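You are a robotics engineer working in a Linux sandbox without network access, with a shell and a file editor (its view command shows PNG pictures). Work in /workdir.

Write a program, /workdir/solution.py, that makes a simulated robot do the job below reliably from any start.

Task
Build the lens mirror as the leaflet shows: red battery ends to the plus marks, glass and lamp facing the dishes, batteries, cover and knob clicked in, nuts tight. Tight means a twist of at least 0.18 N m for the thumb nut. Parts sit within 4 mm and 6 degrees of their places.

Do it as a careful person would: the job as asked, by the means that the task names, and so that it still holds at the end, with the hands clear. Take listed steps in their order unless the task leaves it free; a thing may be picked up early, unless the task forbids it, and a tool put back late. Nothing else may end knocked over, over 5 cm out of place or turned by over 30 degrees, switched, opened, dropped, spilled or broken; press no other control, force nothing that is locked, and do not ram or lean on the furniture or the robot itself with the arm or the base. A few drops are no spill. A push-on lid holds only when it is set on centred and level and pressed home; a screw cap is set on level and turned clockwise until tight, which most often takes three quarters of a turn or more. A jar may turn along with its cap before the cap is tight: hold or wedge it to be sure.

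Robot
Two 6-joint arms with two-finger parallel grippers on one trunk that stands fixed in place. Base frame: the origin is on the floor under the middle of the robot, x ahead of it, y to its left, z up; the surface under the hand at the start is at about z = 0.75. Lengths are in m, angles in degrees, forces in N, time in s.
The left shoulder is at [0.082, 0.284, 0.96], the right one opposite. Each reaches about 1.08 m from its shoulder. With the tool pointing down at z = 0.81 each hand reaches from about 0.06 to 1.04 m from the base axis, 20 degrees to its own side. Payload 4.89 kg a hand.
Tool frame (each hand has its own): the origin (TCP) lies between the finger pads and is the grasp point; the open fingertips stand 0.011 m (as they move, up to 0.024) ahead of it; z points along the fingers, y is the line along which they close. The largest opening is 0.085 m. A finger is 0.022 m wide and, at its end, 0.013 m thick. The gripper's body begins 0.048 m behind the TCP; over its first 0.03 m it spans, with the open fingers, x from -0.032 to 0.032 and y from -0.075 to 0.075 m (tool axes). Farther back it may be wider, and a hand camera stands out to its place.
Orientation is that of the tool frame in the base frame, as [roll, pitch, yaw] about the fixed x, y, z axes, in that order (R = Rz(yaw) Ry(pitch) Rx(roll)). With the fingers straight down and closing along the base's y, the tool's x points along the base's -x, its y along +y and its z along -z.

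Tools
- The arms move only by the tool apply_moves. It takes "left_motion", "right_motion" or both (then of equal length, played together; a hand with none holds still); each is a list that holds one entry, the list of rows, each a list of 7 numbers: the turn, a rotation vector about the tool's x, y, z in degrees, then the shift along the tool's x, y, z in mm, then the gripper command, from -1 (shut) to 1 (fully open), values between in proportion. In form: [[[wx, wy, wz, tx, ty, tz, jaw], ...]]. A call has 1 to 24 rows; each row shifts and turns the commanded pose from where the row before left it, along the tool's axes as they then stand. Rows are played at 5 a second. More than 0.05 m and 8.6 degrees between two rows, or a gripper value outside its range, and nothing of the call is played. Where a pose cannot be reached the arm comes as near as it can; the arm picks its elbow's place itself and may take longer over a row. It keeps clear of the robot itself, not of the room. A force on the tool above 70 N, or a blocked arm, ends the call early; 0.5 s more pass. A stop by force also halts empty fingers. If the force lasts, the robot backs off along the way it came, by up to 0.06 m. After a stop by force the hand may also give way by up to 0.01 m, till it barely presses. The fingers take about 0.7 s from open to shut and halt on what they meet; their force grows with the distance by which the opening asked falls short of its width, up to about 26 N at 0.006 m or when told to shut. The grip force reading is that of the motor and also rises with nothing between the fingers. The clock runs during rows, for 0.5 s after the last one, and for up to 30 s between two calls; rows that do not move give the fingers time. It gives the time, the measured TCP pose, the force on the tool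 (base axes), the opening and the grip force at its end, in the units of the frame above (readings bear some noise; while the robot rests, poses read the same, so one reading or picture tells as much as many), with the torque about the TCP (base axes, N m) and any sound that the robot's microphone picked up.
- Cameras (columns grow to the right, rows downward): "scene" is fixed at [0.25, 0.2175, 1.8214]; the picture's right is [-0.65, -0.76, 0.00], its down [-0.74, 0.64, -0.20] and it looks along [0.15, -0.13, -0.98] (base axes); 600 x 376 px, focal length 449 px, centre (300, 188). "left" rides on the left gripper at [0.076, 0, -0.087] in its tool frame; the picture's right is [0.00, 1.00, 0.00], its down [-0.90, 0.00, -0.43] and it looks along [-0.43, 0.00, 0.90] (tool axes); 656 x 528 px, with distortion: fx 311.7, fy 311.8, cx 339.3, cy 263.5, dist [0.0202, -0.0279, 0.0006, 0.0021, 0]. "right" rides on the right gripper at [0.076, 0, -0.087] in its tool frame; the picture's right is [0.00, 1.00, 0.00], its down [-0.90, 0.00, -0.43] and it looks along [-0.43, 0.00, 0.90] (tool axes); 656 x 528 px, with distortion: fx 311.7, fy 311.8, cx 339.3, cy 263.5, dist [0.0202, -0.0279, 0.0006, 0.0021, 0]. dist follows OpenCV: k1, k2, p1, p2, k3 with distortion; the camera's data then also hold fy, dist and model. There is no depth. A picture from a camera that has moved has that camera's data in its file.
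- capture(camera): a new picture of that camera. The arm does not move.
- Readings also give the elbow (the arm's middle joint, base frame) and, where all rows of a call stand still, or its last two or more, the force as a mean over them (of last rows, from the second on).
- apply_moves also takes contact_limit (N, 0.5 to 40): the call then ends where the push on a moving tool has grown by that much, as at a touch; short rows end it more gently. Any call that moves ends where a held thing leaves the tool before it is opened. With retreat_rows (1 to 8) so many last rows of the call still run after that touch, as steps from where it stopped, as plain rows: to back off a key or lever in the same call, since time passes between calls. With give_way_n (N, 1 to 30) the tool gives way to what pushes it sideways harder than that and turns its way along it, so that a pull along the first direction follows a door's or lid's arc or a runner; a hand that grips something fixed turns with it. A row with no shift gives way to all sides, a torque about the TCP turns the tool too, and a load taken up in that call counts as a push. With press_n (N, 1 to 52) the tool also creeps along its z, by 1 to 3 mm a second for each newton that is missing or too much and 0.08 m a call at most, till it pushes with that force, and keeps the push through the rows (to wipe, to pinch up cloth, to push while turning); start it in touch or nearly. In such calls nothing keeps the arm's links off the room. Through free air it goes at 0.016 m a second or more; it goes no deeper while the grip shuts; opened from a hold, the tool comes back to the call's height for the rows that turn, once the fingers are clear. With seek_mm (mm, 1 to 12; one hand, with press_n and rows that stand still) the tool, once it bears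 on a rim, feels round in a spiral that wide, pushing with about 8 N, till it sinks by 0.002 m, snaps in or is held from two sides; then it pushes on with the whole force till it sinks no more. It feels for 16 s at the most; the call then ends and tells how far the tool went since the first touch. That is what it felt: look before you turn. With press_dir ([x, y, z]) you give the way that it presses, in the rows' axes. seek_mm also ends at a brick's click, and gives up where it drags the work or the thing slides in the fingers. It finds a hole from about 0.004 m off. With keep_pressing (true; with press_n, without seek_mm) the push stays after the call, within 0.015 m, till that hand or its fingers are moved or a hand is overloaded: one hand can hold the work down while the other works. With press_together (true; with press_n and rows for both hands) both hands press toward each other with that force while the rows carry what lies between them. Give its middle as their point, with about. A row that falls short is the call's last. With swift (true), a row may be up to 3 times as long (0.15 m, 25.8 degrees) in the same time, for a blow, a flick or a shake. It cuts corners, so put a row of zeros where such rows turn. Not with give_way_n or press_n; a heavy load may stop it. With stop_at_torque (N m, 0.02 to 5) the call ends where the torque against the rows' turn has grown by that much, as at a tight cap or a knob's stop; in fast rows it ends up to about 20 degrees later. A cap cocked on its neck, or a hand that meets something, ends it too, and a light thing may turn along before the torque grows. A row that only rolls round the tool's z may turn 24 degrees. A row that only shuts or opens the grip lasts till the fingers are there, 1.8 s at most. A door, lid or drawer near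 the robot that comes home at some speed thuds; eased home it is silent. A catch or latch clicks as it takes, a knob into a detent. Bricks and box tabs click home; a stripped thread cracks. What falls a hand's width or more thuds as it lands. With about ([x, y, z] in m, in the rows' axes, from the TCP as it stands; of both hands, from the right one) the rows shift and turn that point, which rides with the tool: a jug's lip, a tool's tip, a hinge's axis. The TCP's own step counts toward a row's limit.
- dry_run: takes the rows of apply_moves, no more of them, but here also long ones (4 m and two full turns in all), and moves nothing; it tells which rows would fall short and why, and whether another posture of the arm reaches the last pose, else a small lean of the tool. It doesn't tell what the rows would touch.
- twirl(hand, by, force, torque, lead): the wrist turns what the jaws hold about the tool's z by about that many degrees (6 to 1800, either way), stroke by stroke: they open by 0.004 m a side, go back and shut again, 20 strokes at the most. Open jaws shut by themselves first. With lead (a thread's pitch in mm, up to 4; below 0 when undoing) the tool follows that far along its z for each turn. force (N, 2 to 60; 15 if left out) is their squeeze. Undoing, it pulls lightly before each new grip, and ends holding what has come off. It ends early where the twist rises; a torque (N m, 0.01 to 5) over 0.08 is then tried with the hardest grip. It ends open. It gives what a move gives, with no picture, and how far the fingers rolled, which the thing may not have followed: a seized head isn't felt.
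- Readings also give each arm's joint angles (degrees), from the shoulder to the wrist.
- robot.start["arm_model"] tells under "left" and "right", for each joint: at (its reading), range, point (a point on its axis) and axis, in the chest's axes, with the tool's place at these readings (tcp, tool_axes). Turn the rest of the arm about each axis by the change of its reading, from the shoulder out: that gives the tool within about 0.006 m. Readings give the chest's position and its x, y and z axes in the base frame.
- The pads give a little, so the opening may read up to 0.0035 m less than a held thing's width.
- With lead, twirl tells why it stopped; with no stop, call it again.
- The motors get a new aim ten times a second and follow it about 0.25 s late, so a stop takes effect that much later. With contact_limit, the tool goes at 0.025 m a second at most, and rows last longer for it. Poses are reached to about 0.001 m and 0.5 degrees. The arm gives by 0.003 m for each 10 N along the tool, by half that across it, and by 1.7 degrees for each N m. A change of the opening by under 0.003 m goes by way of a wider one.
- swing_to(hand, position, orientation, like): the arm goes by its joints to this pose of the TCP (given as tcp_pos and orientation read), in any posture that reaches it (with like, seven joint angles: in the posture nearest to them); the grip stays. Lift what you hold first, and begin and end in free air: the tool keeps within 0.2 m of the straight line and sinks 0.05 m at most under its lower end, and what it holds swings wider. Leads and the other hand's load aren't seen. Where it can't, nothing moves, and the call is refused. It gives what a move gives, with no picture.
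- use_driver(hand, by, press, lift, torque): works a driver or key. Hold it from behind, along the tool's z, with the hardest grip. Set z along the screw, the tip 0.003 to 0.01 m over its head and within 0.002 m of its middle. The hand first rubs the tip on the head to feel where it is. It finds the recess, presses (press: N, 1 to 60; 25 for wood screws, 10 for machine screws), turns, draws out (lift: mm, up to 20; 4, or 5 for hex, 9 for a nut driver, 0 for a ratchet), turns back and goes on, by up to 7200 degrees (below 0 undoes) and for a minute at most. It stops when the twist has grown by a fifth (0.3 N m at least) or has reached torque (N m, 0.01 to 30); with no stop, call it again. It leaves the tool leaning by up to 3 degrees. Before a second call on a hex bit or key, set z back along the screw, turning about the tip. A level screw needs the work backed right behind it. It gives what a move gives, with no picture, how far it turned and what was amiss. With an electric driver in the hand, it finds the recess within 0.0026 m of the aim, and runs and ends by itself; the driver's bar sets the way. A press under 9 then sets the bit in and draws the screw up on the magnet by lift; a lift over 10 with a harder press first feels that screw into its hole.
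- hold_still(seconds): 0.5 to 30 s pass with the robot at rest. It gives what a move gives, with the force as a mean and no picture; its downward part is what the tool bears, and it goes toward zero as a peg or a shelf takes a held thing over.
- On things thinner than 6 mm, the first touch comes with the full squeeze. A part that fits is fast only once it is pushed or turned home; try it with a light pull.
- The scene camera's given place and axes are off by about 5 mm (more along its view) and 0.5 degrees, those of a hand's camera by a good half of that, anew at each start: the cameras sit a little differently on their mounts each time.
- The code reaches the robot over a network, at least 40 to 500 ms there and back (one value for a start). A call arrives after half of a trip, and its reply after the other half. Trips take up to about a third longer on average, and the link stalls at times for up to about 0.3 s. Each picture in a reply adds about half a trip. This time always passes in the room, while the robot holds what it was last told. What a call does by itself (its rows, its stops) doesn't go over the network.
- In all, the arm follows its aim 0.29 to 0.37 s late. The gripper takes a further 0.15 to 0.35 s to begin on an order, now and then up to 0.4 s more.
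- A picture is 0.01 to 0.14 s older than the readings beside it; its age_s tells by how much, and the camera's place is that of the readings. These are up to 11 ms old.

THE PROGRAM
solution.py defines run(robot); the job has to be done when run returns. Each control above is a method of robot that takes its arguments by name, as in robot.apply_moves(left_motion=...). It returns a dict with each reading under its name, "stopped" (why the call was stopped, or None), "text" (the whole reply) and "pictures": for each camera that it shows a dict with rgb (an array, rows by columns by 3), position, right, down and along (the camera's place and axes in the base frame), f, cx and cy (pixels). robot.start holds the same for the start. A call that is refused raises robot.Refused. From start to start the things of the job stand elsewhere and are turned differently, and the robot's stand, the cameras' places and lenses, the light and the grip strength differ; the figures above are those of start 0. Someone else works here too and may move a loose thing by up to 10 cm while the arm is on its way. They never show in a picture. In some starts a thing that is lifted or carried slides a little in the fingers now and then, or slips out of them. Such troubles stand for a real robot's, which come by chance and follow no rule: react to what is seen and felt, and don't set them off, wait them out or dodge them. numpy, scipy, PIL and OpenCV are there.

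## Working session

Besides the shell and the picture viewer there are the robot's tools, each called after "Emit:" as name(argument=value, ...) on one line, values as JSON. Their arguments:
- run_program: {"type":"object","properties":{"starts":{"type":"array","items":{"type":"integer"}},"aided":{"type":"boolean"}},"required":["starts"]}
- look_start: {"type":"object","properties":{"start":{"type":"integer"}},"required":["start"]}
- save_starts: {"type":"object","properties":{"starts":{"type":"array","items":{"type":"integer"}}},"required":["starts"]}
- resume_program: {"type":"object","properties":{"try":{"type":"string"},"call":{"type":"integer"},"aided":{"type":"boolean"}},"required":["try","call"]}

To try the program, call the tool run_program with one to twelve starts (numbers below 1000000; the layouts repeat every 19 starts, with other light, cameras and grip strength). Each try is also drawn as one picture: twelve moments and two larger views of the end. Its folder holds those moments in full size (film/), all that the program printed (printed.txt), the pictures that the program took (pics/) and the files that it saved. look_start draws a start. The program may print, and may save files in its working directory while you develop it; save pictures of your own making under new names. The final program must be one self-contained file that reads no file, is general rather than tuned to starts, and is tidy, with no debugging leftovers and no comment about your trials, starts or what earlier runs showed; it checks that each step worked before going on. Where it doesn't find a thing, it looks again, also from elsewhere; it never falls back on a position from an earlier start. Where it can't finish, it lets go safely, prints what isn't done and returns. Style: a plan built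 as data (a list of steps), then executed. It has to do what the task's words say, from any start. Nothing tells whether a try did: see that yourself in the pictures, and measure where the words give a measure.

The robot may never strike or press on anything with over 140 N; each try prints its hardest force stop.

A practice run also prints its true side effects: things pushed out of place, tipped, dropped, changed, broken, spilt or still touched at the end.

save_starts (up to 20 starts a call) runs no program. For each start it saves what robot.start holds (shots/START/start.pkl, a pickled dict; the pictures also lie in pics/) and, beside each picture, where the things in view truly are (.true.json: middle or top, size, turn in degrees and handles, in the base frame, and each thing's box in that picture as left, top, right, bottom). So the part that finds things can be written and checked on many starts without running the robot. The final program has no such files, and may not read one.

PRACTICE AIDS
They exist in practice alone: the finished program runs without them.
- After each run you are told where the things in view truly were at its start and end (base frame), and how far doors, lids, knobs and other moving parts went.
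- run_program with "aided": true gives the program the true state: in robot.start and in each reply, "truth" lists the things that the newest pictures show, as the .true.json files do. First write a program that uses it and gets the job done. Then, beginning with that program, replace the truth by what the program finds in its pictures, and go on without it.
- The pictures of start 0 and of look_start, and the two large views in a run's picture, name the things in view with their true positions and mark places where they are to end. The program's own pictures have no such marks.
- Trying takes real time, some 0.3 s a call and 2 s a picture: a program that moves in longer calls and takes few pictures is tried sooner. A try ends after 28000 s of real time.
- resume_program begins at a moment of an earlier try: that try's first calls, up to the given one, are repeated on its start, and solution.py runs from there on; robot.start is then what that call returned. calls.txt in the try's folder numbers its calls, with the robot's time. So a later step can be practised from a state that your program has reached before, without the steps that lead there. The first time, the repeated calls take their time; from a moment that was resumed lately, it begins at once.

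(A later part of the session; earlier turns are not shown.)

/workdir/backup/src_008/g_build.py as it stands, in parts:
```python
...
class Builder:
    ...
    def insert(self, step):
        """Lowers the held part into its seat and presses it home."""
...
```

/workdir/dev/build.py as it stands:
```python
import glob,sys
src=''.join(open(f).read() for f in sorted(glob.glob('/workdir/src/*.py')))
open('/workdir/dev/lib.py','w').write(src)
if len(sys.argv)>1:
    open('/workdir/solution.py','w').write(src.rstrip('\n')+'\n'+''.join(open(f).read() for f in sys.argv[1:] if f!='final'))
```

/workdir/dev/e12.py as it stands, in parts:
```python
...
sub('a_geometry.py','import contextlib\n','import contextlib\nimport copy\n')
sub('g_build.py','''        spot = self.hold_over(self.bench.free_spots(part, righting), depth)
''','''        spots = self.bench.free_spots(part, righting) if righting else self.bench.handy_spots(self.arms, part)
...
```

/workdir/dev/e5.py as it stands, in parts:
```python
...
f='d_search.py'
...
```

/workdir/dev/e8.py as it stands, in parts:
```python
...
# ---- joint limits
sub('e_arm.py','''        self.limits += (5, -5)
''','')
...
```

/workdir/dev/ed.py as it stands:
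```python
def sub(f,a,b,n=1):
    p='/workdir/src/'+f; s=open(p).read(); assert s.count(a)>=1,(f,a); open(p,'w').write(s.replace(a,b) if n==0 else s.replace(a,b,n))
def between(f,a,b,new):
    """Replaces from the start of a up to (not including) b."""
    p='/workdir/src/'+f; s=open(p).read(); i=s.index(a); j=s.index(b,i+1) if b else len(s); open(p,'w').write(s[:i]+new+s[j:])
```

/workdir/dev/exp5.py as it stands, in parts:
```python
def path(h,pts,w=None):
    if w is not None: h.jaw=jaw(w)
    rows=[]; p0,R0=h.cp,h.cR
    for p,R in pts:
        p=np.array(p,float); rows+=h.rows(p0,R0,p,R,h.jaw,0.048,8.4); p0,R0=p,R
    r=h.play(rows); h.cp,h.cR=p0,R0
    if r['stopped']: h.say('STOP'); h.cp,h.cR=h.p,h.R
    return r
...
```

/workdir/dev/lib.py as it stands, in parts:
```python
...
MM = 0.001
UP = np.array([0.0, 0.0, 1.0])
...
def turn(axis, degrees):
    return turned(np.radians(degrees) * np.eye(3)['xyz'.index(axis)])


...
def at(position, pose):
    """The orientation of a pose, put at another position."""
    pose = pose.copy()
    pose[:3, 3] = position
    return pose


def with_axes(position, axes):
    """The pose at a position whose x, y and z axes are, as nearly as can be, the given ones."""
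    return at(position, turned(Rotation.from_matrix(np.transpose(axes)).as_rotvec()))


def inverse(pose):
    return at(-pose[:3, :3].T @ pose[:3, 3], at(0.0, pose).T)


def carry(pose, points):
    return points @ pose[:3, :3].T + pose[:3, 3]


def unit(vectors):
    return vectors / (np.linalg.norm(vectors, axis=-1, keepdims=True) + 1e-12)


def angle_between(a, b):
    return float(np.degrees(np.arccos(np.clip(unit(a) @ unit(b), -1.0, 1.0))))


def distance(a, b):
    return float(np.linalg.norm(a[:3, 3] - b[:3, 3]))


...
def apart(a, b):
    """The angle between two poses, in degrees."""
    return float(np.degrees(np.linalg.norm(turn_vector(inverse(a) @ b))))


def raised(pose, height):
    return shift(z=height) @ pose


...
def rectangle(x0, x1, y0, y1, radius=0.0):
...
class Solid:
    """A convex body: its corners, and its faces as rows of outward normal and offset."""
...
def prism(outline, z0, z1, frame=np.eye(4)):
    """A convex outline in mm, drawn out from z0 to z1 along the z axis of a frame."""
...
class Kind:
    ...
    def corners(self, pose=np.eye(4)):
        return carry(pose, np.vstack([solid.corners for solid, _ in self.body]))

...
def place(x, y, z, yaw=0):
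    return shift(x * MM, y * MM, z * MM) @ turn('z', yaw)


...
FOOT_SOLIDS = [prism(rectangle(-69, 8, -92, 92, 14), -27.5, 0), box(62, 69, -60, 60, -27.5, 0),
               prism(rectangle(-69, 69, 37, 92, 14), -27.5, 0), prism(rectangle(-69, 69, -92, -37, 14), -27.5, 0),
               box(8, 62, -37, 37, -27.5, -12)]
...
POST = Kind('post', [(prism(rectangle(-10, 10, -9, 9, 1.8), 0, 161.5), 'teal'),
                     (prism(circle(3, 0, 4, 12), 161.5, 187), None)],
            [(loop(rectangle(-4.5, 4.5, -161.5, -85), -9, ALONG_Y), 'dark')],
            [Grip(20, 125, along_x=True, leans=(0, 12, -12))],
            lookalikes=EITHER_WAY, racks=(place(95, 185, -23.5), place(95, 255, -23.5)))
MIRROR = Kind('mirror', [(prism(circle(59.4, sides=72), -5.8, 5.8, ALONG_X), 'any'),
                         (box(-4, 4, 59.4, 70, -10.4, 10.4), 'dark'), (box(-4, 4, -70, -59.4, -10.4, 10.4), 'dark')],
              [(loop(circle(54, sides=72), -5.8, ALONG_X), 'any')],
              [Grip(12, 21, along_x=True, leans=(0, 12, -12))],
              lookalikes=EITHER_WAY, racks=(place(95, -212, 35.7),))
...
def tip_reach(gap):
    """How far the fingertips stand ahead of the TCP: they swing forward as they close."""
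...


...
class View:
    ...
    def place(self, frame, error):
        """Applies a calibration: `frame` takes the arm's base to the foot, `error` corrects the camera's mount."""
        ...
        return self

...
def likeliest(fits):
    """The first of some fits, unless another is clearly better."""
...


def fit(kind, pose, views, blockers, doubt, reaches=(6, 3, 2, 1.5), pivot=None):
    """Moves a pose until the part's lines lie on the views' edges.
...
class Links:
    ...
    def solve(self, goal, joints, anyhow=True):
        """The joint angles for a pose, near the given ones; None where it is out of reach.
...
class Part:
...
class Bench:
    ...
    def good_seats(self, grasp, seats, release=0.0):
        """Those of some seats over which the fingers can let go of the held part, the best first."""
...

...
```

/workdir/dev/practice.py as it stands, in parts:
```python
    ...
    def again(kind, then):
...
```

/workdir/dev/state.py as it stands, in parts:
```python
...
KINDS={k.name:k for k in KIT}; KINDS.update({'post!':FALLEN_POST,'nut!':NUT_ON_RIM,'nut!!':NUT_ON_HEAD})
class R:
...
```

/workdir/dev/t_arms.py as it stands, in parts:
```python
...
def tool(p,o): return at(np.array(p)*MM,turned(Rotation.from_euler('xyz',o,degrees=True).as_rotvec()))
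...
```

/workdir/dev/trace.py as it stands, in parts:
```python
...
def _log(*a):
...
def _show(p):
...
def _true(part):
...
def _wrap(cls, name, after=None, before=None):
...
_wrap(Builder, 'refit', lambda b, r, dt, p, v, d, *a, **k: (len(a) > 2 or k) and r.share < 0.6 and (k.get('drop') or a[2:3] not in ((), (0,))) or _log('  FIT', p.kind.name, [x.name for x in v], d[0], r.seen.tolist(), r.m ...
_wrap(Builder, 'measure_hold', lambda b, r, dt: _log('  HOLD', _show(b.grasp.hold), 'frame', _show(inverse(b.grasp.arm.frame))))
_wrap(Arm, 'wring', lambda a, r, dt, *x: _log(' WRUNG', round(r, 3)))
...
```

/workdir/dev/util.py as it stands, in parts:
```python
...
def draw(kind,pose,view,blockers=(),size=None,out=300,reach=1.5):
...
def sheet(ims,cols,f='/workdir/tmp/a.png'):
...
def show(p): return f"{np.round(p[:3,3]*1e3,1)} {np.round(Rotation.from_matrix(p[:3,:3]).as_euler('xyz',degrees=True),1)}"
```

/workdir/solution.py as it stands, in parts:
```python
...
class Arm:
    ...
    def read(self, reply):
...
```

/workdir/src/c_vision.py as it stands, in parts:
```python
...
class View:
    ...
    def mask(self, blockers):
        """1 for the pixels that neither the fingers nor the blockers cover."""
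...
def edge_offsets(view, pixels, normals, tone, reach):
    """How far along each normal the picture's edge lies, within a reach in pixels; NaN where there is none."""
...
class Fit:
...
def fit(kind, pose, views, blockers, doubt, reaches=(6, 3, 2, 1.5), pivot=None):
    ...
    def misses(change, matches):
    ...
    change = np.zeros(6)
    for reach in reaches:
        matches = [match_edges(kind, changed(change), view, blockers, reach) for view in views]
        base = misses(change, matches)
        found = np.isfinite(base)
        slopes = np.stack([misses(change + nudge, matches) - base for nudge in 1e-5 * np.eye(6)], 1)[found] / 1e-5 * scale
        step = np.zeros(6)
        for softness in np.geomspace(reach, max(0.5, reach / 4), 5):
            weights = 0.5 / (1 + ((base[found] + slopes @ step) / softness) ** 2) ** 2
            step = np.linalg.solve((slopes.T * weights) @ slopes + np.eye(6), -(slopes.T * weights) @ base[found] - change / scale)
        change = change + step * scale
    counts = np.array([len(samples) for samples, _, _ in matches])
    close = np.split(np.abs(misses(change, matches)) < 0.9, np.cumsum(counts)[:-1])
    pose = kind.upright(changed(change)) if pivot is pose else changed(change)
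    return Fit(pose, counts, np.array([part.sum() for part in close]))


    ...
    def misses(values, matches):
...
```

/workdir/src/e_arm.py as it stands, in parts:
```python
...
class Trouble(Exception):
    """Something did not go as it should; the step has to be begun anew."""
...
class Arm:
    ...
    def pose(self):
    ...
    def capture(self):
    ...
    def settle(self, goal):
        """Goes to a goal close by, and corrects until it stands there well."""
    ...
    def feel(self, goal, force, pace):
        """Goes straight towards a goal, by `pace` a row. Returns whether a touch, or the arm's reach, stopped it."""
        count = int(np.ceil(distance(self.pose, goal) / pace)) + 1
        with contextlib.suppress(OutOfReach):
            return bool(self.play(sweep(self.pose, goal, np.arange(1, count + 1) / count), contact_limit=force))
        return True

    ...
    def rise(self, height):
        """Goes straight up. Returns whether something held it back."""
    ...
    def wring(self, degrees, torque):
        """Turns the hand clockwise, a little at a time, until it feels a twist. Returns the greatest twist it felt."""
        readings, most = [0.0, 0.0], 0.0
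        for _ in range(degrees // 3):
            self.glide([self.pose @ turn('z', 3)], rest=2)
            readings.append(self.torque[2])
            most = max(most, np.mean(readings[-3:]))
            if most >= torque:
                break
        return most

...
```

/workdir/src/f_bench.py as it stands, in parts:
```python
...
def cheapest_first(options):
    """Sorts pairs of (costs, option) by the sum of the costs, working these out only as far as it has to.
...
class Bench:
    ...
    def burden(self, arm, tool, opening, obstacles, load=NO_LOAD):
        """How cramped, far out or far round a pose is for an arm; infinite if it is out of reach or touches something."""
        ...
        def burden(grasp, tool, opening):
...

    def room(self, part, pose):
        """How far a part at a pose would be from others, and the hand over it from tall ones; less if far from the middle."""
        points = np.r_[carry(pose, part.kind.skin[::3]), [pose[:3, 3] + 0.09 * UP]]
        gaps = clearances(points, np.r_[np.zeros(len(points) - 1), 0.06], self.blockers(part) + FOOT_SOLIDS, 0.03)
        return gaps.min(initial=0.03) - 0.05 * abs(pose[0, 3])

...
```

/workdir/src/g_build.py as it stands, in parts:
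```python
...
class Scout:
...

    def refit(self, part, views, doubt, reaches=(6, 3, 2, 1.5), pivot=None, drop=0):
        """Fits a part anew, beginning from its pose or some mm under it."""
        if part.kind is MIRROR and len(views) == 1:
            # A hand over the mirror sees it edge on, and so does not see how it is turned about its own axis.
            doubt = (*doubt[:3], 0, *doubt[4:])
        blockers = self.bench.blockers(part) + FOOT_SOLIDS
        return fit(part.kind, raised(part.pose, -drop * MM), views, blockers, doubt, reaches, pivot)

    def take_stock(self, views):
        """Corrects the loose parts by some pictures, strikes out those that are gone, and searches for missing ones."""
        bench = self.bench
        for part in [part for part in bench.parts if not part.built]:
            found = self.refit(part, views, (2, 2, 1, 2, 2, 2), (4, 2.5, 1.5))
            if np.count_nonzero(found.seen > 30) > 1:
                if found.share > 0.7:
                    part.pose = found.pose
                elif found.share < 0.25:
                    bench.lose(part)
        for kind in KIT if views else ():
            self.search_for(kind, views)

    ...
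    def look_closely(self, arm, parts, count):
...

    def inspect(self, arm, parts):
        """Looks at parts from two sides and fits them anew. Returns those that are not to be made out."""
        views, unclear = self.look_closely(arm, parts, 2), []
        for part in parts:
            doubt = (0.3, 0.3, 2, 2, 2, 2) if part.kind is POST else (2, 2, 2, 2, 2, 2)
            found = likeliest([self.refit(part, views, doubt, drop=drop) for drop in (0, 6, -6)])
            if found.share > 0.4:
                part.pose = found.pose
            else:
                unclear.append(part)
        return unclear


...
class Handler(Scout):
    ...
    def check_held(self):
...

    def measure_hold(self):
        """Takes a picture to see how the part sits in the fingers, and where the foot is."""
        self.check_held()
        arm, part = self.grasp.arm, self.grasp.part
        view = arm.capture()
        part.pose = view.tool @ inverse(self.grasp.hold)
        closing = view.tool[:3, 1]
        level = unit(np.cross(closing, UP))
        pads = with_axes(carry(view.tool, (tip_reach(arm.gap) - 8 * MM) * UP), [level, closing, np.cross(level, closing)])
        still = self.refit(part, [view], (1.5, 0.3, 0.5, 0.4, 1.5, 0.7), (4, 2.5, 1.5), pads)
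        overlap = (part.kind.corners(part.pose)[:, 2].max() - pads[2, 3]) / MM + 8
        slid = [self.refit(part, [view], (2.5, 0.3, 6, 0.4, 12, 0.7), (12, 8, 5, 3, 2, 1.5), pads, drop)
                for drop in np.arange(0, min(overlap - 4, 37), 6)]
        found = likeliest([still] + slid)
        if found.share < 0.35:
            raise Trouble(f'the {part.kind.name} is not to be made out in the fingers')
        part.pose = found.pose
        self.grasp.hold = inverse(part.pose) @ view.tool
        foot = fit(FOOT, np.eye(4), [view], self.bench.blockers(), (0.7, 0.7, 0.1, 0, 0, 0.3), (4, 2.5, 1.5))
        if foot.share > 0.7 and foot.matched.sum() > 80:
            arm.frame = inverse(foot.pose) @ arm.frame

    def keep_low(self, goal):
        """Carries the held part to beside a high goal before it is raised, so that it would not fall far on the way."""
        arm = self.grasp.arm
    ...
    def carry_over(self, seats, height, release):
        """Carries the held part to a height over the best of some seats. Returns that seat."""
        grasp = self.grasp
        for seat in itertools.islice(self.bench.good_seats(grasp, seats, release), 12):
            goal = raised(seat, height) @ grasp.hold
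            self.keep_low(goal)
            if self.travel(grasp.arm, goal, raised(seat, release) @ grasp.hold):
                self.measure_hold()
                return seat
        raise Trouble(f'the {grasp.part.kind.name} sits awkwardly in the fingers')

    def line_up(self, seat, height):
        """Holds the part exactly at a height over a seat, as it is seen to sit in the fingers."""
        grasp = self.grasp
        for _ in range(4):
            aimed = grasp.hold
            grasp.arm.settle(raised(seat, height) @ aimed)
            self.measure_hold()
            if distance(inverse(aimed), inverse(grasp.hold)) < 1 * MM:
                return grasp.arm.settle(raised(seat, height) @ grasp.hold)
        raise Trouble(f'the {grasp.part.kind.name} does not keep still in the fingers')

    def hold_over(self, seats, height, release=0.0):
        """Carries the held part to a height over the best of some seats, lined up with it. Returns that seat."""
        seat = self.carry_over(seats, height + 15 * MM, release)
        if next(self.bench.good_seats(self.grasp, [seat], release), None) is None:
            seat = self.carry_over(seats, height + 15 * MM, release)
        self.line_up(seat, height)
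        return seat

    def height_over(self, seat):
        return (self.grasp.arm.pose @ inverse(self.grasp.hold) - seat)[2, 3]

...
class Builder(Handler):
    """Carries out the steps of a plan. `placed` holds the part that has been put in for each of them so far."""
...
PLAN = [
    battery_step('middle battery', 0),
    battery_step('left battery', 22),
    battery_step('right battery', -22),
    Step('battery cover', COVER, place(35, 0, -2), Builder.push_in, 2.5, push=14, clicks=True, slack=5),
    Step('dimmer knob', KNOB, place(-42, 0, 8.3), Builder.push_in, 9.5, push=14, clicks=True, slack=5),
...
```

View /workdir/tmp/a.png

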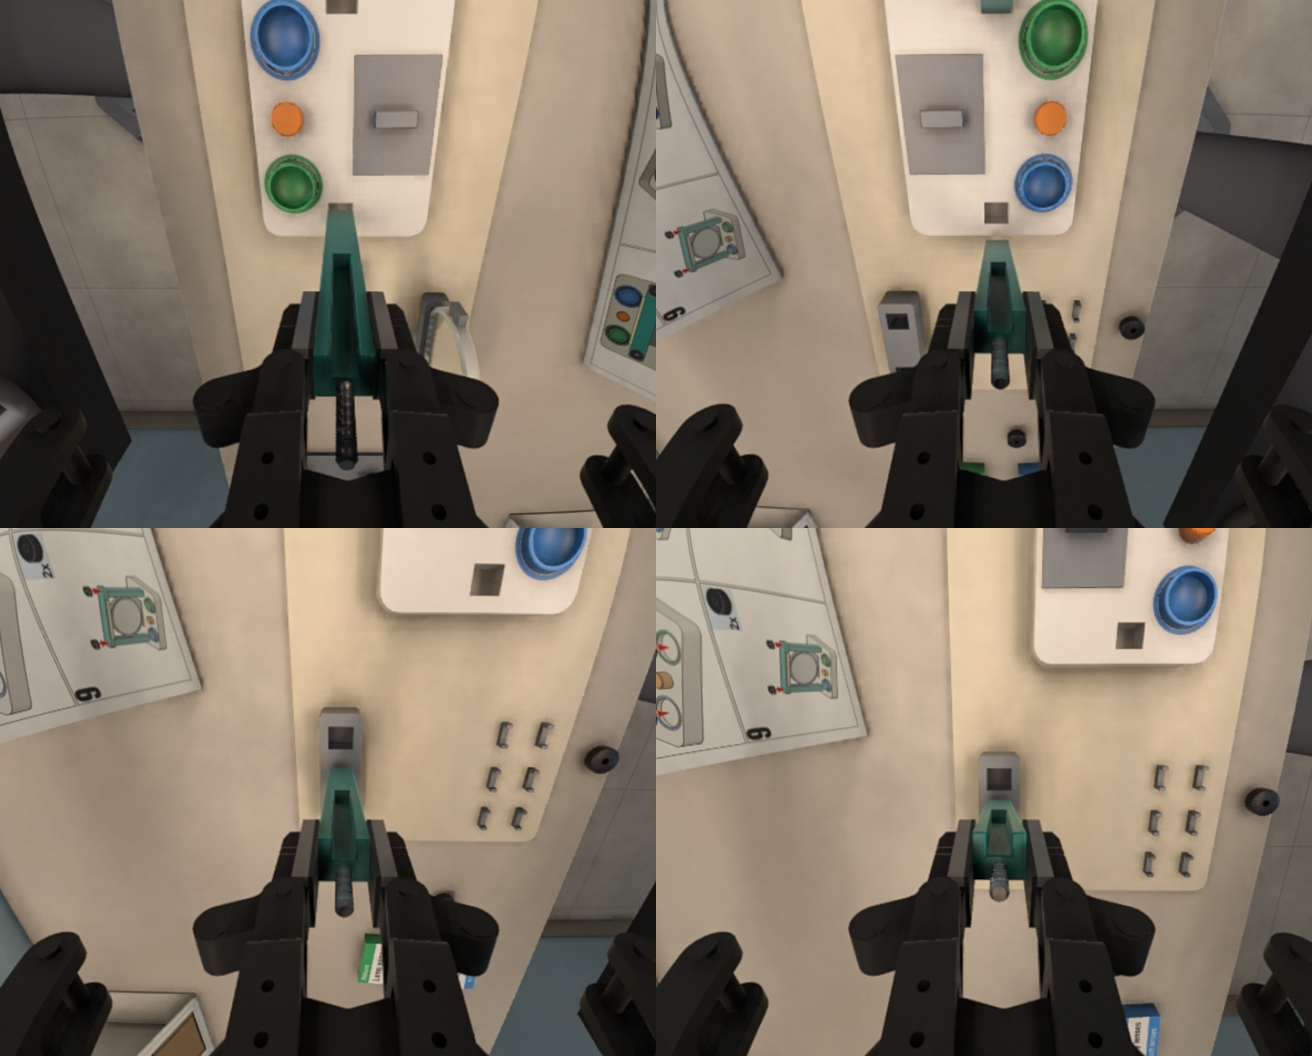

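```bash
cd /workdir/dev; cat > /tmp/e2.py <<'EOF'
import sys; sys.path.insert(0,'/workdir/dev')
from ed import *
between('g_build.py', "    def refit(self", "    def take_stock(", '''    def refit(self, part, views, doubt, reaches=(6, 3, 2, 1.5), pivot=None, guess=np.eye(4)):
        """Fits a part anew, beginning from its pose as changed by a guess."""
        if part.kind is MIRROR and len(views) == 1:
            # A hand over the mirror sees it edge on, and so does not see how it is turned about its own axis.
            doubt = (*doubt[:3], 0, *doubt[4:])
        blockers = self.bench.blockers(part) + FOOT_SOLIDS
        return fit(part.kind, guess @ part.pose, views, blockers, doubt, reaches, pivot)

''')
between('g_build.py', "    def inspect(self", "            if found.share > 0.4:\n                part.pose", '''    def inspect(self, arm, parts):
        """Looks at parts from two sides and fits them anew. Returns those that are not to be made out.

        The first of them may also sit somewhat higher or lower than it is thought to.
        """
        views, unclear = self.look_closely(arm, parts, 2), []
        for part in parts:
            doubt = (0.3, 0.3, 2, 2, 2, 2) if part.kind is POST else (2, 2, 2, 2, 2, 2)
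            heights = (0, -6, 6) if part is parts[0] else (0,)
            found = likeliest([self.refit(part, views, doubt, guess=place(0, 0, height)) for height in heights])
''')
between('g_build.py', "    def measure_hold(self", "        part.pose = found.pose\n        self.grasp.hold", '''    def fit_held(self, part, view):
        """Fits a part between the pads. It may have slid down, and if that does not explain the picture, swung."""
        closing = view.tool[:3, 1]
        level = unit(np.cross(closing, UP))
        middle = carry(view.tool, (tip_reach(view.gap) - 8 * MM) * UP)
        pads = with_axes(middle, [level, closing, np.cross(level, closing)])
        overlap = (part.kind.corners(part.pose)[:, 2].max() - pads[2, 3]) / MM + 8
        fits = [self.refit(part, [view], (1.5, 0.3, 0.5, 0.4, 1.5, 0.7), (4, 2.5, 1.5), pads)]
        for swings in ((0,), (10, -10, 20, -20)):
            guesses = [pads @ turn('y', swing) @ inverse(pads) @ place(0, 0, -drop)
                       for swing in swings for drop in np.arange(0, min(overlap - 4, 37), 6)]
            fits += [self.refit(part, [view], (2.5, 0.3, 6, 0.4, 12, 0.7), (12, 8, 5, 3, 2, 1.5), pads, guess)
                     for guess in guesses]
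            if likeliest(fits).share > 0.6:
                break
        return likeliest(fits)

    def measure_hold(self):
        """Takes a picture to see how the part sits in the fingers, and where the foot is."""
        self.check_held()
        arm, part = self.grasp.arm, self.grasp.part
        view = arm.capture()
        part.pose = view.tool @ inverse(self.grasp.hold)
        found = self.fit_held(part, view)
        if found.share < 0.35:
            raise Trouble(f'the {part.kind.name} is not to be made out in the fingers')
''')
between('g_build.py', "    def line_up(self", "    def hold_over(", '''    def line_up(self, seat, height):
        """Holds the part exactly at a height over a seat, as it is seen to sit in the fingers."""
        grasp, arm, aim = self.grasp, self.grasp.arm, raised(seat, height)
        for tolerance in (1, 1.5, 2, 3):
            hold = grasp.hold
            if distance(arm.pose, aim @ hold) > 5 * MM and arm.feel(aim @ hold, 8, 4 * MM):
                arm.rise(15 * MM)
            else:
                arm.settle(aim @ hold)
            self.measure_hold()
            if distance(arm.pose @ inverse(grasp.hold), aim) < 5 * MM and \\
                    distance(inverse(hold), inverse(grasp.hold)) < tolerance * MM:
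                return arm.settle(aim @ grasp.hold)
        raise Trouble(f'the {grasp.part.kind.name} cannot be lined up')

''')
sub('e_arm.py', "count = int(np.ceil(distance(self.pose, goal) / pace)) + 1", "count = int(np.ceil(max(distance(self.pose, goal) / pace, apart(self.pose, goal) / 3))) + 1")
sub('e_arm.py', '''        readings, most = [0.0, 0.0], 0.0''', '''        readings, most = [0.0], 0.0''')
sub('e_arm.py', "np.mean(readings[-3:])", "np.mean(readings[-2:])")
EOF
python /tmp/e2.py; python build.py; cat > t_held.py <<'EOF'
from state import *
import re
def test(run,n,verbose=True):
    v=view(run,n); d=v.d
    if not d['held']: return
    b=Builder(R(0),PLAN)
    b.bench.parts=[Part(KINDS[k],p,bl) for k,p,bl in d['parts']]; b.bench.leaflet=[Solid(*l) for l in d['leaflets']]
    part=b.bench.parts[d['held'][0]]; part.pose=v.tool@inverse(d['held'][1])
    t=time.time(); f=b.fit_held(part,v)
    print(run,n,part.kind.name,round(f.share,2),f.seen,'moved',show(at((f.pose-part.pose)[:3,3],f.pose@inverse(part.pose))),round(time.time()-t,1),flush=True)
    return draw(part.kind,f.pose,v,b.bench.blockers(part)+FOOT_SOLIDS,out=400)
if __name__=='__main__':
    sheet([test(sys.argv[1],int(n)) for n in sys.argv[2:]],4)
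EOF
python t_held.py 017_start26 67 72 73 74
```

```text
017_start26 67 post 0.85 [195] moved [-0.7 -0.7  0.1] [-0.3  0.3 -0.1] 0.3
017_start26 72 post 0.87 [120] moved [ -0.   32.5 -15.7] [12.5  0.  -0.1] 1.6
017_start26 73 post 0.84 [125] moved [ -0.3  32.5 -14.9] [12.6  0.1 -0.1] 1.2
017_start26 74 post 0.7 [88] moved [-0.5 30.4 -9.8] [12.9  0.2  0.2] 1.0
```

View /workdir/tmp/a.png

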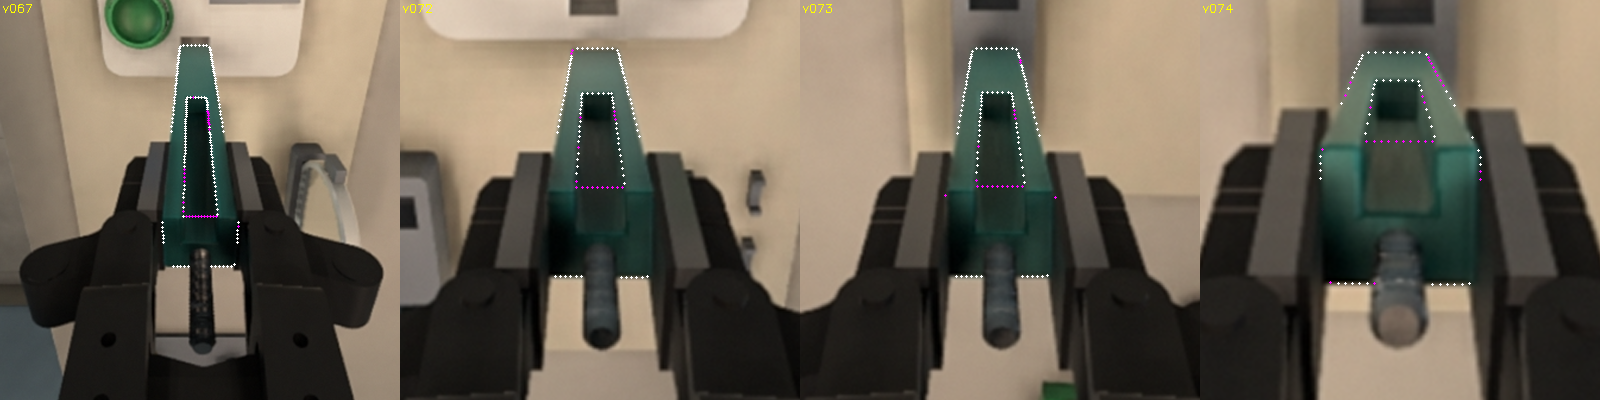

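```bash
cd /workdir/dev; cat > /tmp/e3.py <<'EOF'
import sys; sys.path.insert(0,'/workdir/dev')
from ed import *
sub('g_build.py', '''        """Takes a picture to see how the part sits in the fingers, and where the foot is."""
        self.check_held()
        arm, part = self.grasp.arm, self.grasp.part
''', '''        """Takes a picture to see where the foot is and how the part sits in the fingers. Returns how far it slid."""
        self.check_held()
        arm, part, load = self.grasp.arm, self.grasp.part, self.grasp.load
''')
sub('g_build.py', '''            arm.frame = inverse(foot.pose) @ arm.frame

''', '''            arm.frame = inverse(foot.pose) @ arm.frame
        return np.linalg.norm(self.grasp.load - load, axis=1).max()

''')
sub('g_build.py', '''                self.measure_hold()
                return seat
''', '''                return seat
''')
between('g_build.py', "    def line_up(self", "    def height_over(", '''    def line_up(self, seat, height):
        """Holds the part exactly at a height over a seat, as it is seen to sit in the fingers."""
        grasp, arm, aim = self.grasp, self.grasp.arm, raised(seat, height)
        for tolerance in (1.2, 2, 3, 4):
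            blocked = distance(arm.pose, aim @ grasp.hold) > 5 * MM and arm.feel(aim @ grasp.hold, 8, 4 * MM)
            if blocked:
                arm.rise(15 * MM)
            else:
                arm.settle(aim @ grasp.hold)
            if self.measure_hold() < tolerance * MM and not blocked:
                return arm.settle(aim @ grasp.hold)
        raise Trouble(f'the {grasp.part.kind.name} cannot be lined up')

    def hold_over(self, seats, height, release=0.0):
        """Carries the held part to a height over the best of some seats, lined up with it. Returns that seat."""
        for _ in range(3):
            seat = self.carry_over(seats, height + 15 * MM, release)
            if self.measure_hold() < 6 * MM and list(self.bench.good_seats(self.grasp, [seat], release)):
                break
        self.line_up(seat, height)
        return seat

''')
EOF
python /tmp/e3.py; python build.py; awk 'length>120 {print FILENAME":"FNR": "$0}' ../src/*.py | sed 's/..\/src\///'
```

```text
b1_parts.py:145: BOARD_FITTINGS = [prism(rectangle(77, 113, 164, 276, 4), -27.5, -2), prism(rectangle(82, 108, -260, -164, 4), -27.5, -9.5),
c_vision.py:111:     samples, ahead = (np.stack([np.interp(stops + lead, length, column) for column in closed.T], 1) for lead in (0, 0.2))
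c_vision.py:151:             matches.append((samples, normals, pixels + edge_offsets(view, pixels, normals, tone, reach)[:, None] * normals))
c_vision.py:199:         slopes = np.stack([misses(change + nudge, matches) - base for nudge in 1e-5 * np.eye(6)], 1)[found] / 1e-5 * scale
c_vision.py:203:             step = np.linalg.solve((slopes.T * weights) @ slopes + np.eye(6), -(slopes.T * weights) @ base[found] - change / scale)
d_search.py:231:         marks, looks = cv2.SIFT_create(1200).detectAndCompute(cv2.cvtColor(view.pixels, cv2.COLOR_RGB2GRAY), view.mask([]))
f_bench.py:128:         """How cramped, far out or far round a pose is for an arm; infinite if it is out of reach or touches something."""
f_bench.py:164:         return cheapest_first(([self.burden(grasp.arm, raised(seat, release) @ grasp.hold, grasp.let_go, obstacles)], seat)
f_bench.py:168:         """How far a part at a pose would be from others, and the hand over it from tall ones; less if far from the middle."""
f_bench.py:281:         """The poses from which an arm's camera sees some points past others, from a side not yet used; the best first."""
f_bench.py:287:             yield awkwardness + 5 * sum(max(0.0, 1 - angle_between(camera[:3, 2], view.pose[:3, 2]) / 35) for view in avoid)
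g_build.py:234:         """Gently pushes a part that the fingers cannot get round, if it is still there. It then has to be found again."""
```

```bash
cd /workdir/dev; cat > /tmp/e4.py <<'EOF'
import sys; sys.path.insert(0,'/workdir/dev')
from ed import *
sub('b1_parts.py', """BOARD_FITTINGS = [prism(rectangle(77, 113, 164, 276, 4), -27.5, -2), prism(rectangle(82, 108, -260, -164, 4), -27.5, -9.5),
""", """BOARD_FITTINGS = [prism(rectangle(77, 113, 164, 276, 4), -27.5, -2),
                  prism(rectangle(82, 108, -260, -164, 4), -27.5, -9.5),
""")
sub('c_vision.py', """    samples, ahead = (np.stack([np.interp(stops + lead, length, column) for column in closed.T], 1) for lead in (0, 0.2))
""", """    samples, ahead = (np.stack([np.interp(where, length, column) for column in closed.T], 1)
                      for where in (stops, stops + 0.2))
""")
sub('c_vision.py', """            matches.append((samples, normals, pixels + edge_offsets(view, pixels, normals, tone, reach)[:, None] * normals))
""", """            offsets = edge_offsets(view, pixels, normals, tone, reach)
            matches.append((samples, normals, pixels + offsets[:, None] * normals))
""")
sub('c_vision.py', """        slopes = np.stack([misses(change + nudge, matches) - base for nudge in 1e-5 * np.eye(6)], 1)[found] / 1e-5 * scale
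""", """        slopes = np.stack([misses(change + nudge, matches) - base for nudge in 1e-5 * np.eye(6)], 1)
        base, slopes = base[found], slopes[found] / 1e-5 * scale
""")
sub('c_vision.py', """            weights = 0.5 / (1 + ((base[found] + slopes @ step) / softness) ** 2) ** 2
            step = np.linalg.solve((slopes.T * weights) @ slopes + np.eye(6), -(slopes.T * weights) @ base[found] - change / scale)
""", """            weighted = slopes.T * 0.5 / (1 + ((base + slopes @ step) / softness) ** 2) ** 2
            step = np.linalg.solve(weighted @ slopes + np.eye(6), -weighted @ base - change / scale)
""")
sub('d_search.py', """        marks, looks = cv2.SIFT_create(1200).detectAndCompute(cv2.cvtColor(view.pixels, cv2.COLOR_RGB2GRAY), view.mask([]))
""", """        grey = cv2.cvtColor(view.pixels, cv2.COLOR_RGB2GRAY)
        marks, looks = cv2.SIFT_create(1200).detectAndCompute(grey, view.mask([]))
""")
sub('f_bench.py', "How cramped, far out or far round a pose is for an arm; infinite if it is out of reach or touches something.", "How cramped, far out or far round a pose is for an arm; infinite if it is out of reach or has no room.")
between('f_bench.py', "        return cheapest_first(([self.burden(grasp.arm, raised(seat, release)", "    def room(", """        burdens = [self.burden(grasp.arm, raised(seat, release) @ grasp.hold, grasp.let_go, obstacles)
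                   for seat in seats]
        return cheapest_first(([burden], seat) for burden, seat in zip(burdens, seats))

""")
sub('f_bench.py', "How far a part at a pose would be from others, and the hand over it from tall ones; less if far from the middle.", "How much room a part at a pose and the hand over it would have; it counts less far from the middle.")
sub('f_bench.py', "The poses from which an arm's camera sees some points past others, from a side not yet used; the best first.", "The poses from which an arm's camera sees some points past others from a new side, the best first.")
sub('f_bench.py', """            yield awkwardness + 5 * sum(max(0.0, 1 - angle_between(camera[:3, 2], view.pose[:3, 2]) / 35) for view in avoid)
""", """            angles = [angle_between(camera[:3, 2], view.pose[:3, 2]) for view in avoid]
            yield awkwardness + 5 * sum(max(0.0, 1 - angle / 35) for angle in angles)
""")
sub('g_build.py', "Gently pushes a part that the fingers cannot get round, if it is still there. It then has to be found again.", "Gently pushes a part that the fingers cannot get round, if it is there. It then has to be found again.")
EOF
python /tmp/e4.py; python build.py; awk 'length>120 {print FILENAME":"FNR": "$0}' ../src/*.py; python t_held.py 017_start26 67 72; python t_stock.py 6; cat fake.py | head -50; grep -n "refit" trace.py | cut -c1-200
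```

```text
017_start26 67 post 0.85 [195] moved [-0.7 -0.7  0.1] [-0.3  0.3 -0.1] 0.2
017_start26 72 post 0.87 [120] moved [ -0.   32.5 -15.7] [12.5  0.  -0.1] 1.1
6 13 13 42 []
"""A kinematic stand-in for the robot, to check the planning offline on the true layouts."""
from util import *
import json
KN={'battery':BATTERY,'battery cover':COVER,'dimmer knob':KNOB,'lens dish':BLUE_DISH,'grooved post':POST,'round mirror':MIRROR,'lamp bar':BAR,'thumb nut':NUT}
def layout(s):
    T={}
    for f in glob.glob(f'/workdir/shots/{s}/pics/*.true.json'):
        d=json.load(open(f)); d=d if isinstance(d,list) else [v for v in d.values() if isinstance(v,list) and v and isinstance(v[0],dict)][0]
        for t in d: T[(t['name'],tuple(t['centre']))]=t
    return list(T.values())
class R:
    Refused=KeyError
    def __init__(s,n): s.start=pickle.load(open(f'/workdir/shots/{n}/start.pkl','rb'))
def builder(n):
    T=layout(n); F=[np.array(t['centre'])+([0.0004,0.0004,0.0085] if t['name']=='mirror foot' else [0.0004-0.01,0.0004,0.0175]) for t in T if t['name'] in('mirror foot','mirror board')]; F=(F+[np.array(t['centre'])-[0.095,-0.212,0.0357] for t in T if t['name']=='round mirror'])[0]
    b=Builder(R(n),PLAN); dishes=[BLUE_DISH,GREEN_DISH]
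    for a in b.arms: a.frame=shift(*-F)
    b.bench.parts=[Part(k,r) for k in KIT for r in k.racks]
    for t in T:
        if t['name']=='mirror leaflet':
            b.bench.leaflet=[box(-4,15,-240,240,-150,160,shift(*(t['centre']-F))@turn('z',t['yaw']+90)@turn('y',26)@shift(-0.03))]
        k=KN.get(t['name'])
        if k and not k.racks:
            if k is BLUE_DISH: k=dishes.pop()
            c=k.corners(); m=(c.min(0)+c.max(0))/2; p=t['centre']-F
            W=ways_to_lie(k,shift(*p)@turn('z',t['yaw']+90)); P=min(W,key=lambda w:abs(angle_between(w[:3,2],UP)-t['tilt']*(t['tilt']<40)))
            if k is BATTERY and p[2]>-0.0215: P=W[0]
            b.bench.parts.append(Part(k,at(p-P[:3,:3]@m,P)))
    return b
def jump(arm,pose):
    arm.joints=arm.joints_for(pose); arm.reading=inverse(arm.frame)@pose
def route(b,*a):
    r=next(b.bench.routes(*a),None)
    if r is None: raise Trouble('no way')
    return r
if __name__=='__main__':
  for n in map(int,sys.argv[1:]):
    try: b=builder(n)
    except IndexError: print(n,'no foot'); continue
    out=[]; t0=time.time()
    for a in b.arms: jump(a,a.home)
    for step in PLAN:
        try:
            if not b.bench.loose(step.kind): out.append(step.name+' MISSING'); continue
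            P=b.bench.loose(step.kind); g=next(b.bench.grasps(b.arms,P,b.seats(step,step.release)),None); ok=bool(g); g=g or next(b.bench.grasps(b.arms,P),None)
            if not g: raise Trouble('no room '+show(P[0].pose))
            a=g.arm; a.opening=g.opening
            lean=angle_between(-g.hold[:3,2],UP); tool=g.part.pose@g.hold
            gap=b.bench.gaps(a,tool,a.joints_for(tool),g.opening,[o for o in b.bench.obstacles(g.part) if o is not TABLE and o is not BOARD]).min(initial=0.012)
            route(b,a,g.part.pose@raised(g.hold,APPROACH)); jump(a,raised(tool,0.03))
67:_wrap(Builder, 'refit', lambda b, r, dt, p, v, d, *a, **k: (len(a) > 2 or k) and r.share < 0.6 and (k.get('drop') or a[2:3] not in ((), (0,))) or _log('  FIT', p.kind.name, [x.name for x in v], d[0
```

```bash
cd /workdir; awk '/STEP lamp bar/{f=1} /STEP right nut/{f=0} f' runs/017_start26/trace.txt | grep -E "STEP|TROUBLE|GRASP|HOLD|LIFTED|left the tool|  lamp bar \[" | cut -c1-210; echo; awk '/STEP middle bat/{f=1} /STEP battery cover/{f=0} f' runs/017_start26/trace.txt | grep -E -B3 "TROUBLE" | cut -c1-230;  awk '/STEP middle bat/{f=1} /STEP battery cover/{f=0} f' runs/017_start26/trace.txt | grep -E "STEP|GRASP|  battery \[" | cut -c1-210;  awk '/STEP right bat/{f=1} /STEP battery cover/{f=0} f' runs/017_start29/trace.txt | grep -E "STEP|GRASP|  battery \[|left the tool" | cut -c1-210
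```

```text
[652 1264] STEP lamp bar
[655 1272]  GRASP right True part [3.7,-213.2,-21.1] [0.1,-0.7,-0.4] hold [-2.0,-0.0,18.7] [-180.0,0.0,-90.0] 0.042 0.9
[667 1292]  LIFTED lamp bar
[669 1295]    . r apply 10  [98.7, -14.3, 38.6] [-179.7, -0.5, -89.7] f [0.2, 0.5, -0.7] tz 0.03 top 13 gap 0.0 ['stopped in row 10 (right hand): the held thing left the tool; the commanded pose is now the meas
[669 1295] TROUBLE <run_path>.Trouble: the right hand was stopped on its way (stopped in row 10 (right hand): the held thing left the tool; the commanded pose is now the measured one)
[671 1299] STEP lamp bar
[682 1316]      lamp bar [96.8,-124.0,-8.8] [-8.0,0.3,5.1] 
[685 1333]  GRASP right True part [96.8,-124.0,-8.8] [-8.0,0.3,5.1] hold [-2.0,0.0,18.7] [180.0,0.0,90.0] 0.042 0.3
[697 1351]  LIFTED lamp bar
[702 1360]   HOLD [-1.7,-0.5,21.9] [-180.0,-0.0,89.9] frame [473.3,-120.4,783.4] [0.0,0.0,0.1]
[706 1365]   HOLD [-1.7,-0.5,21.9] [-180.0,-0.0,90.0] frame [473.3,-120.4,783.4] [0.0,0.0,0.1]

[77 152]    . l apply 7 {'contact_limit': 12} [17.7, 288.4, 29.8] [-180.0, 0.4, 124.4] f [-0.8, 0.2, 0.3] tz 0.01 gap 0.0002 ['stopped in row 7 (left hand): the held thing left the tool; the commanded pose is now the measured one'
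[78 153]    . l apply 1  [17.7, 288.3, 29.8] [-180.0, 0.4, 124.4] f [-0.5, -0.2, 0.1] tz -0.01 gap 0.0261 
[79 156]    . l apply 10 {'contact_limit': 12} [17.7, 288.6, 74.9] [-180.0, 0.4, 124.4] f [0.7, 0.5, -1.3] tz -0.02 gap 0.0261 
[79 156] TROUBLE <run_path>.Trouble: the battery did not come up with the fingers
--
[153 297]    . l apply 7 {'contact_limit': 12} [26.9, 305.8, 33.5] [180.0, -24.0, -54.9] f [-0.5, -0.9, 0.3] tz -0.02 gap 0.0138 
[153 297]  LIFTED battery
[155 301]    . l apply 23  [-48.6, 109.9, 46.1] [180.0, -23.7, -138.8] f [-0.5, 0.2, 0.5] tz 0.04 top 19 gap 0.0 ['stopped in row 15 (left hand): the held thing left the tool; the commanded pose is now the measured one']
[155 301] TROUBLE <run_path>.Trouble: the left hand was stopped on its way (stopped in row 15 (left hand): the held thing left the tool; the commanded pose is now the measured one)
[60 92] STEP middle battery
[65 133]  GRASP left True part [17.5,288.0,-20.7] [0.0,0.6,124.6] hold [0.0,-0.0,20.6] [180.0,0.0,-0.0] 0.026000000000000002 1.6
[79 156] STEP middle battery
[90 174]      battery [-54.3,328.8,-23.6] [-0.0,7.3,62.9] 
[90 174]      battery [133.4,332.2,-26.7] [0.0,0.5,162.0] 
[90 174]      battery [32.7,296.9,-20.2] [0.0,0.1,125.0] 
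[93 188]  GRASP left True part [-54.3,328.8,-23.6] [-0.0,7.3,62.9] hold [3.3,0.0,22.3] [180.0,12.0,180.0] 0.026000000000000002 2.0
[138 262] STEP left battery
[142 279]  GRASP left True part [32.7,296.9,-20.2] [0.0,0.1,125.0] hold [11.3,0.0,23.0] [180.0,-24.0,180.0] 0.026000000000000002 6.8
[157 304] STEP left battery
[168 322]      battery [133.4,332.2,-26.7] [0.0,0.5,162.0] 
[168 322]      battery [-73.7,183.6,-20.8] [0.0,-0.2,87.2] 
[172 351]  GRASP left True part [133.4,332.2,-26.7] [0.0,0.5,162.0] hold [-17.3,0.0,24.5] [180.0,-24.0,-0.0] 0.026000000000000002 12.6
[213 424] STEP right battery
[216 443]  GRASP left False part [-73.7,183.6,-20.8] [0.0,-0.2,87.2] hold [-24.0,0.0,20.6] [180.0,0.0,-0.0] 0.026000000000000002 12.0
[250 504]  GRASP left True part [-0.1,159.3,-20.8] [0.0,-0.2,90.1] hold [-2.7,0.0,23.8] [180.0,12.0,180.0] 0.026000000000000002 5.2
[160 339] STEP right battery
[164 359]  GRASP left False part [-132.2,265.4,-27.2] [0.0,-0.6,-88.3] hold [-0.0,-6.0,16.9] [-180.0,0.0,-90.0] 0.062 8.0
[201 430]  GRASP left True part [-18.7,259.9,-21.7] [-0.0,-0.0,-89.9] hold [-6.0,0.0,22.1] [180.0,0.0,-0.0] 0.026000000000000002 5.5
[215 455]    . l apply 24  [-10.2, 206.4, 41.5] [179.7, 0.1, -146.1] f [-0.5, 0.1, 0.1] tz 0.0 top 19 gap 0.0001 ['stopped in row 11 (left hand): the held thing left the tool; the commanded pose is now the meas
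[215 455] TROUBLE <run_path>.Trouble: the left hand was stopped on its way (stopped in row 11 (left hand): the held thing left the tool; the commanded pose is now the measured one)
[217 459] STEP right battery
[227 475]      battery [-17.4,237.6,-21.0] [0.0,-0.0,-110.1] 
[230 496]  GRASP left True part [-17.4,237.6,-21.0] [0.0,-0.0,-110.1] hold [-6.0,0.0,22.1] [180.0,0.0,180.0] 0.026000000000000002 4.9
```

```bash
cd /workdir/dev; python - <<'EOF'
s=open('trace.py').read()
a="(len(a) > 2 or k) and r.share < 0.6 and (k.get('drop') or a[2:3] not in ((), (0,))) or _log("
assert a in s
s=s.replace(a,"(len(a) > 2 or np.abs(k.get('guess', np.eye(4)) - np.eye(4)).max() > 0) or _log(")
s=s.replace("_wrap(Builder, 'measure_hold', lambda b, r, dt: _log('  HOLD', _show(b.grasp.hold),","_wrap(Builder, 'fit_held', lambda b, r, dt, p, v: _log('  HELD', round(r.share, 2), r.seen, _show(r.pose), round(dt, 1), _true(Part(p.kind, r.pose))))\n_wrap(Builder, 'measure_hold', lambda b, r, dt: _log('  HOLD', 'slid', round(r * 1e3, 1), _show(b.grasp.hold),")
open('trace.py','w').write(s)
EOF
python build.py trace.py; cd /tmp && python -c "import runpy; runpy.run_path('/workdir/solution.py')"
```

```text
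(no output)
```

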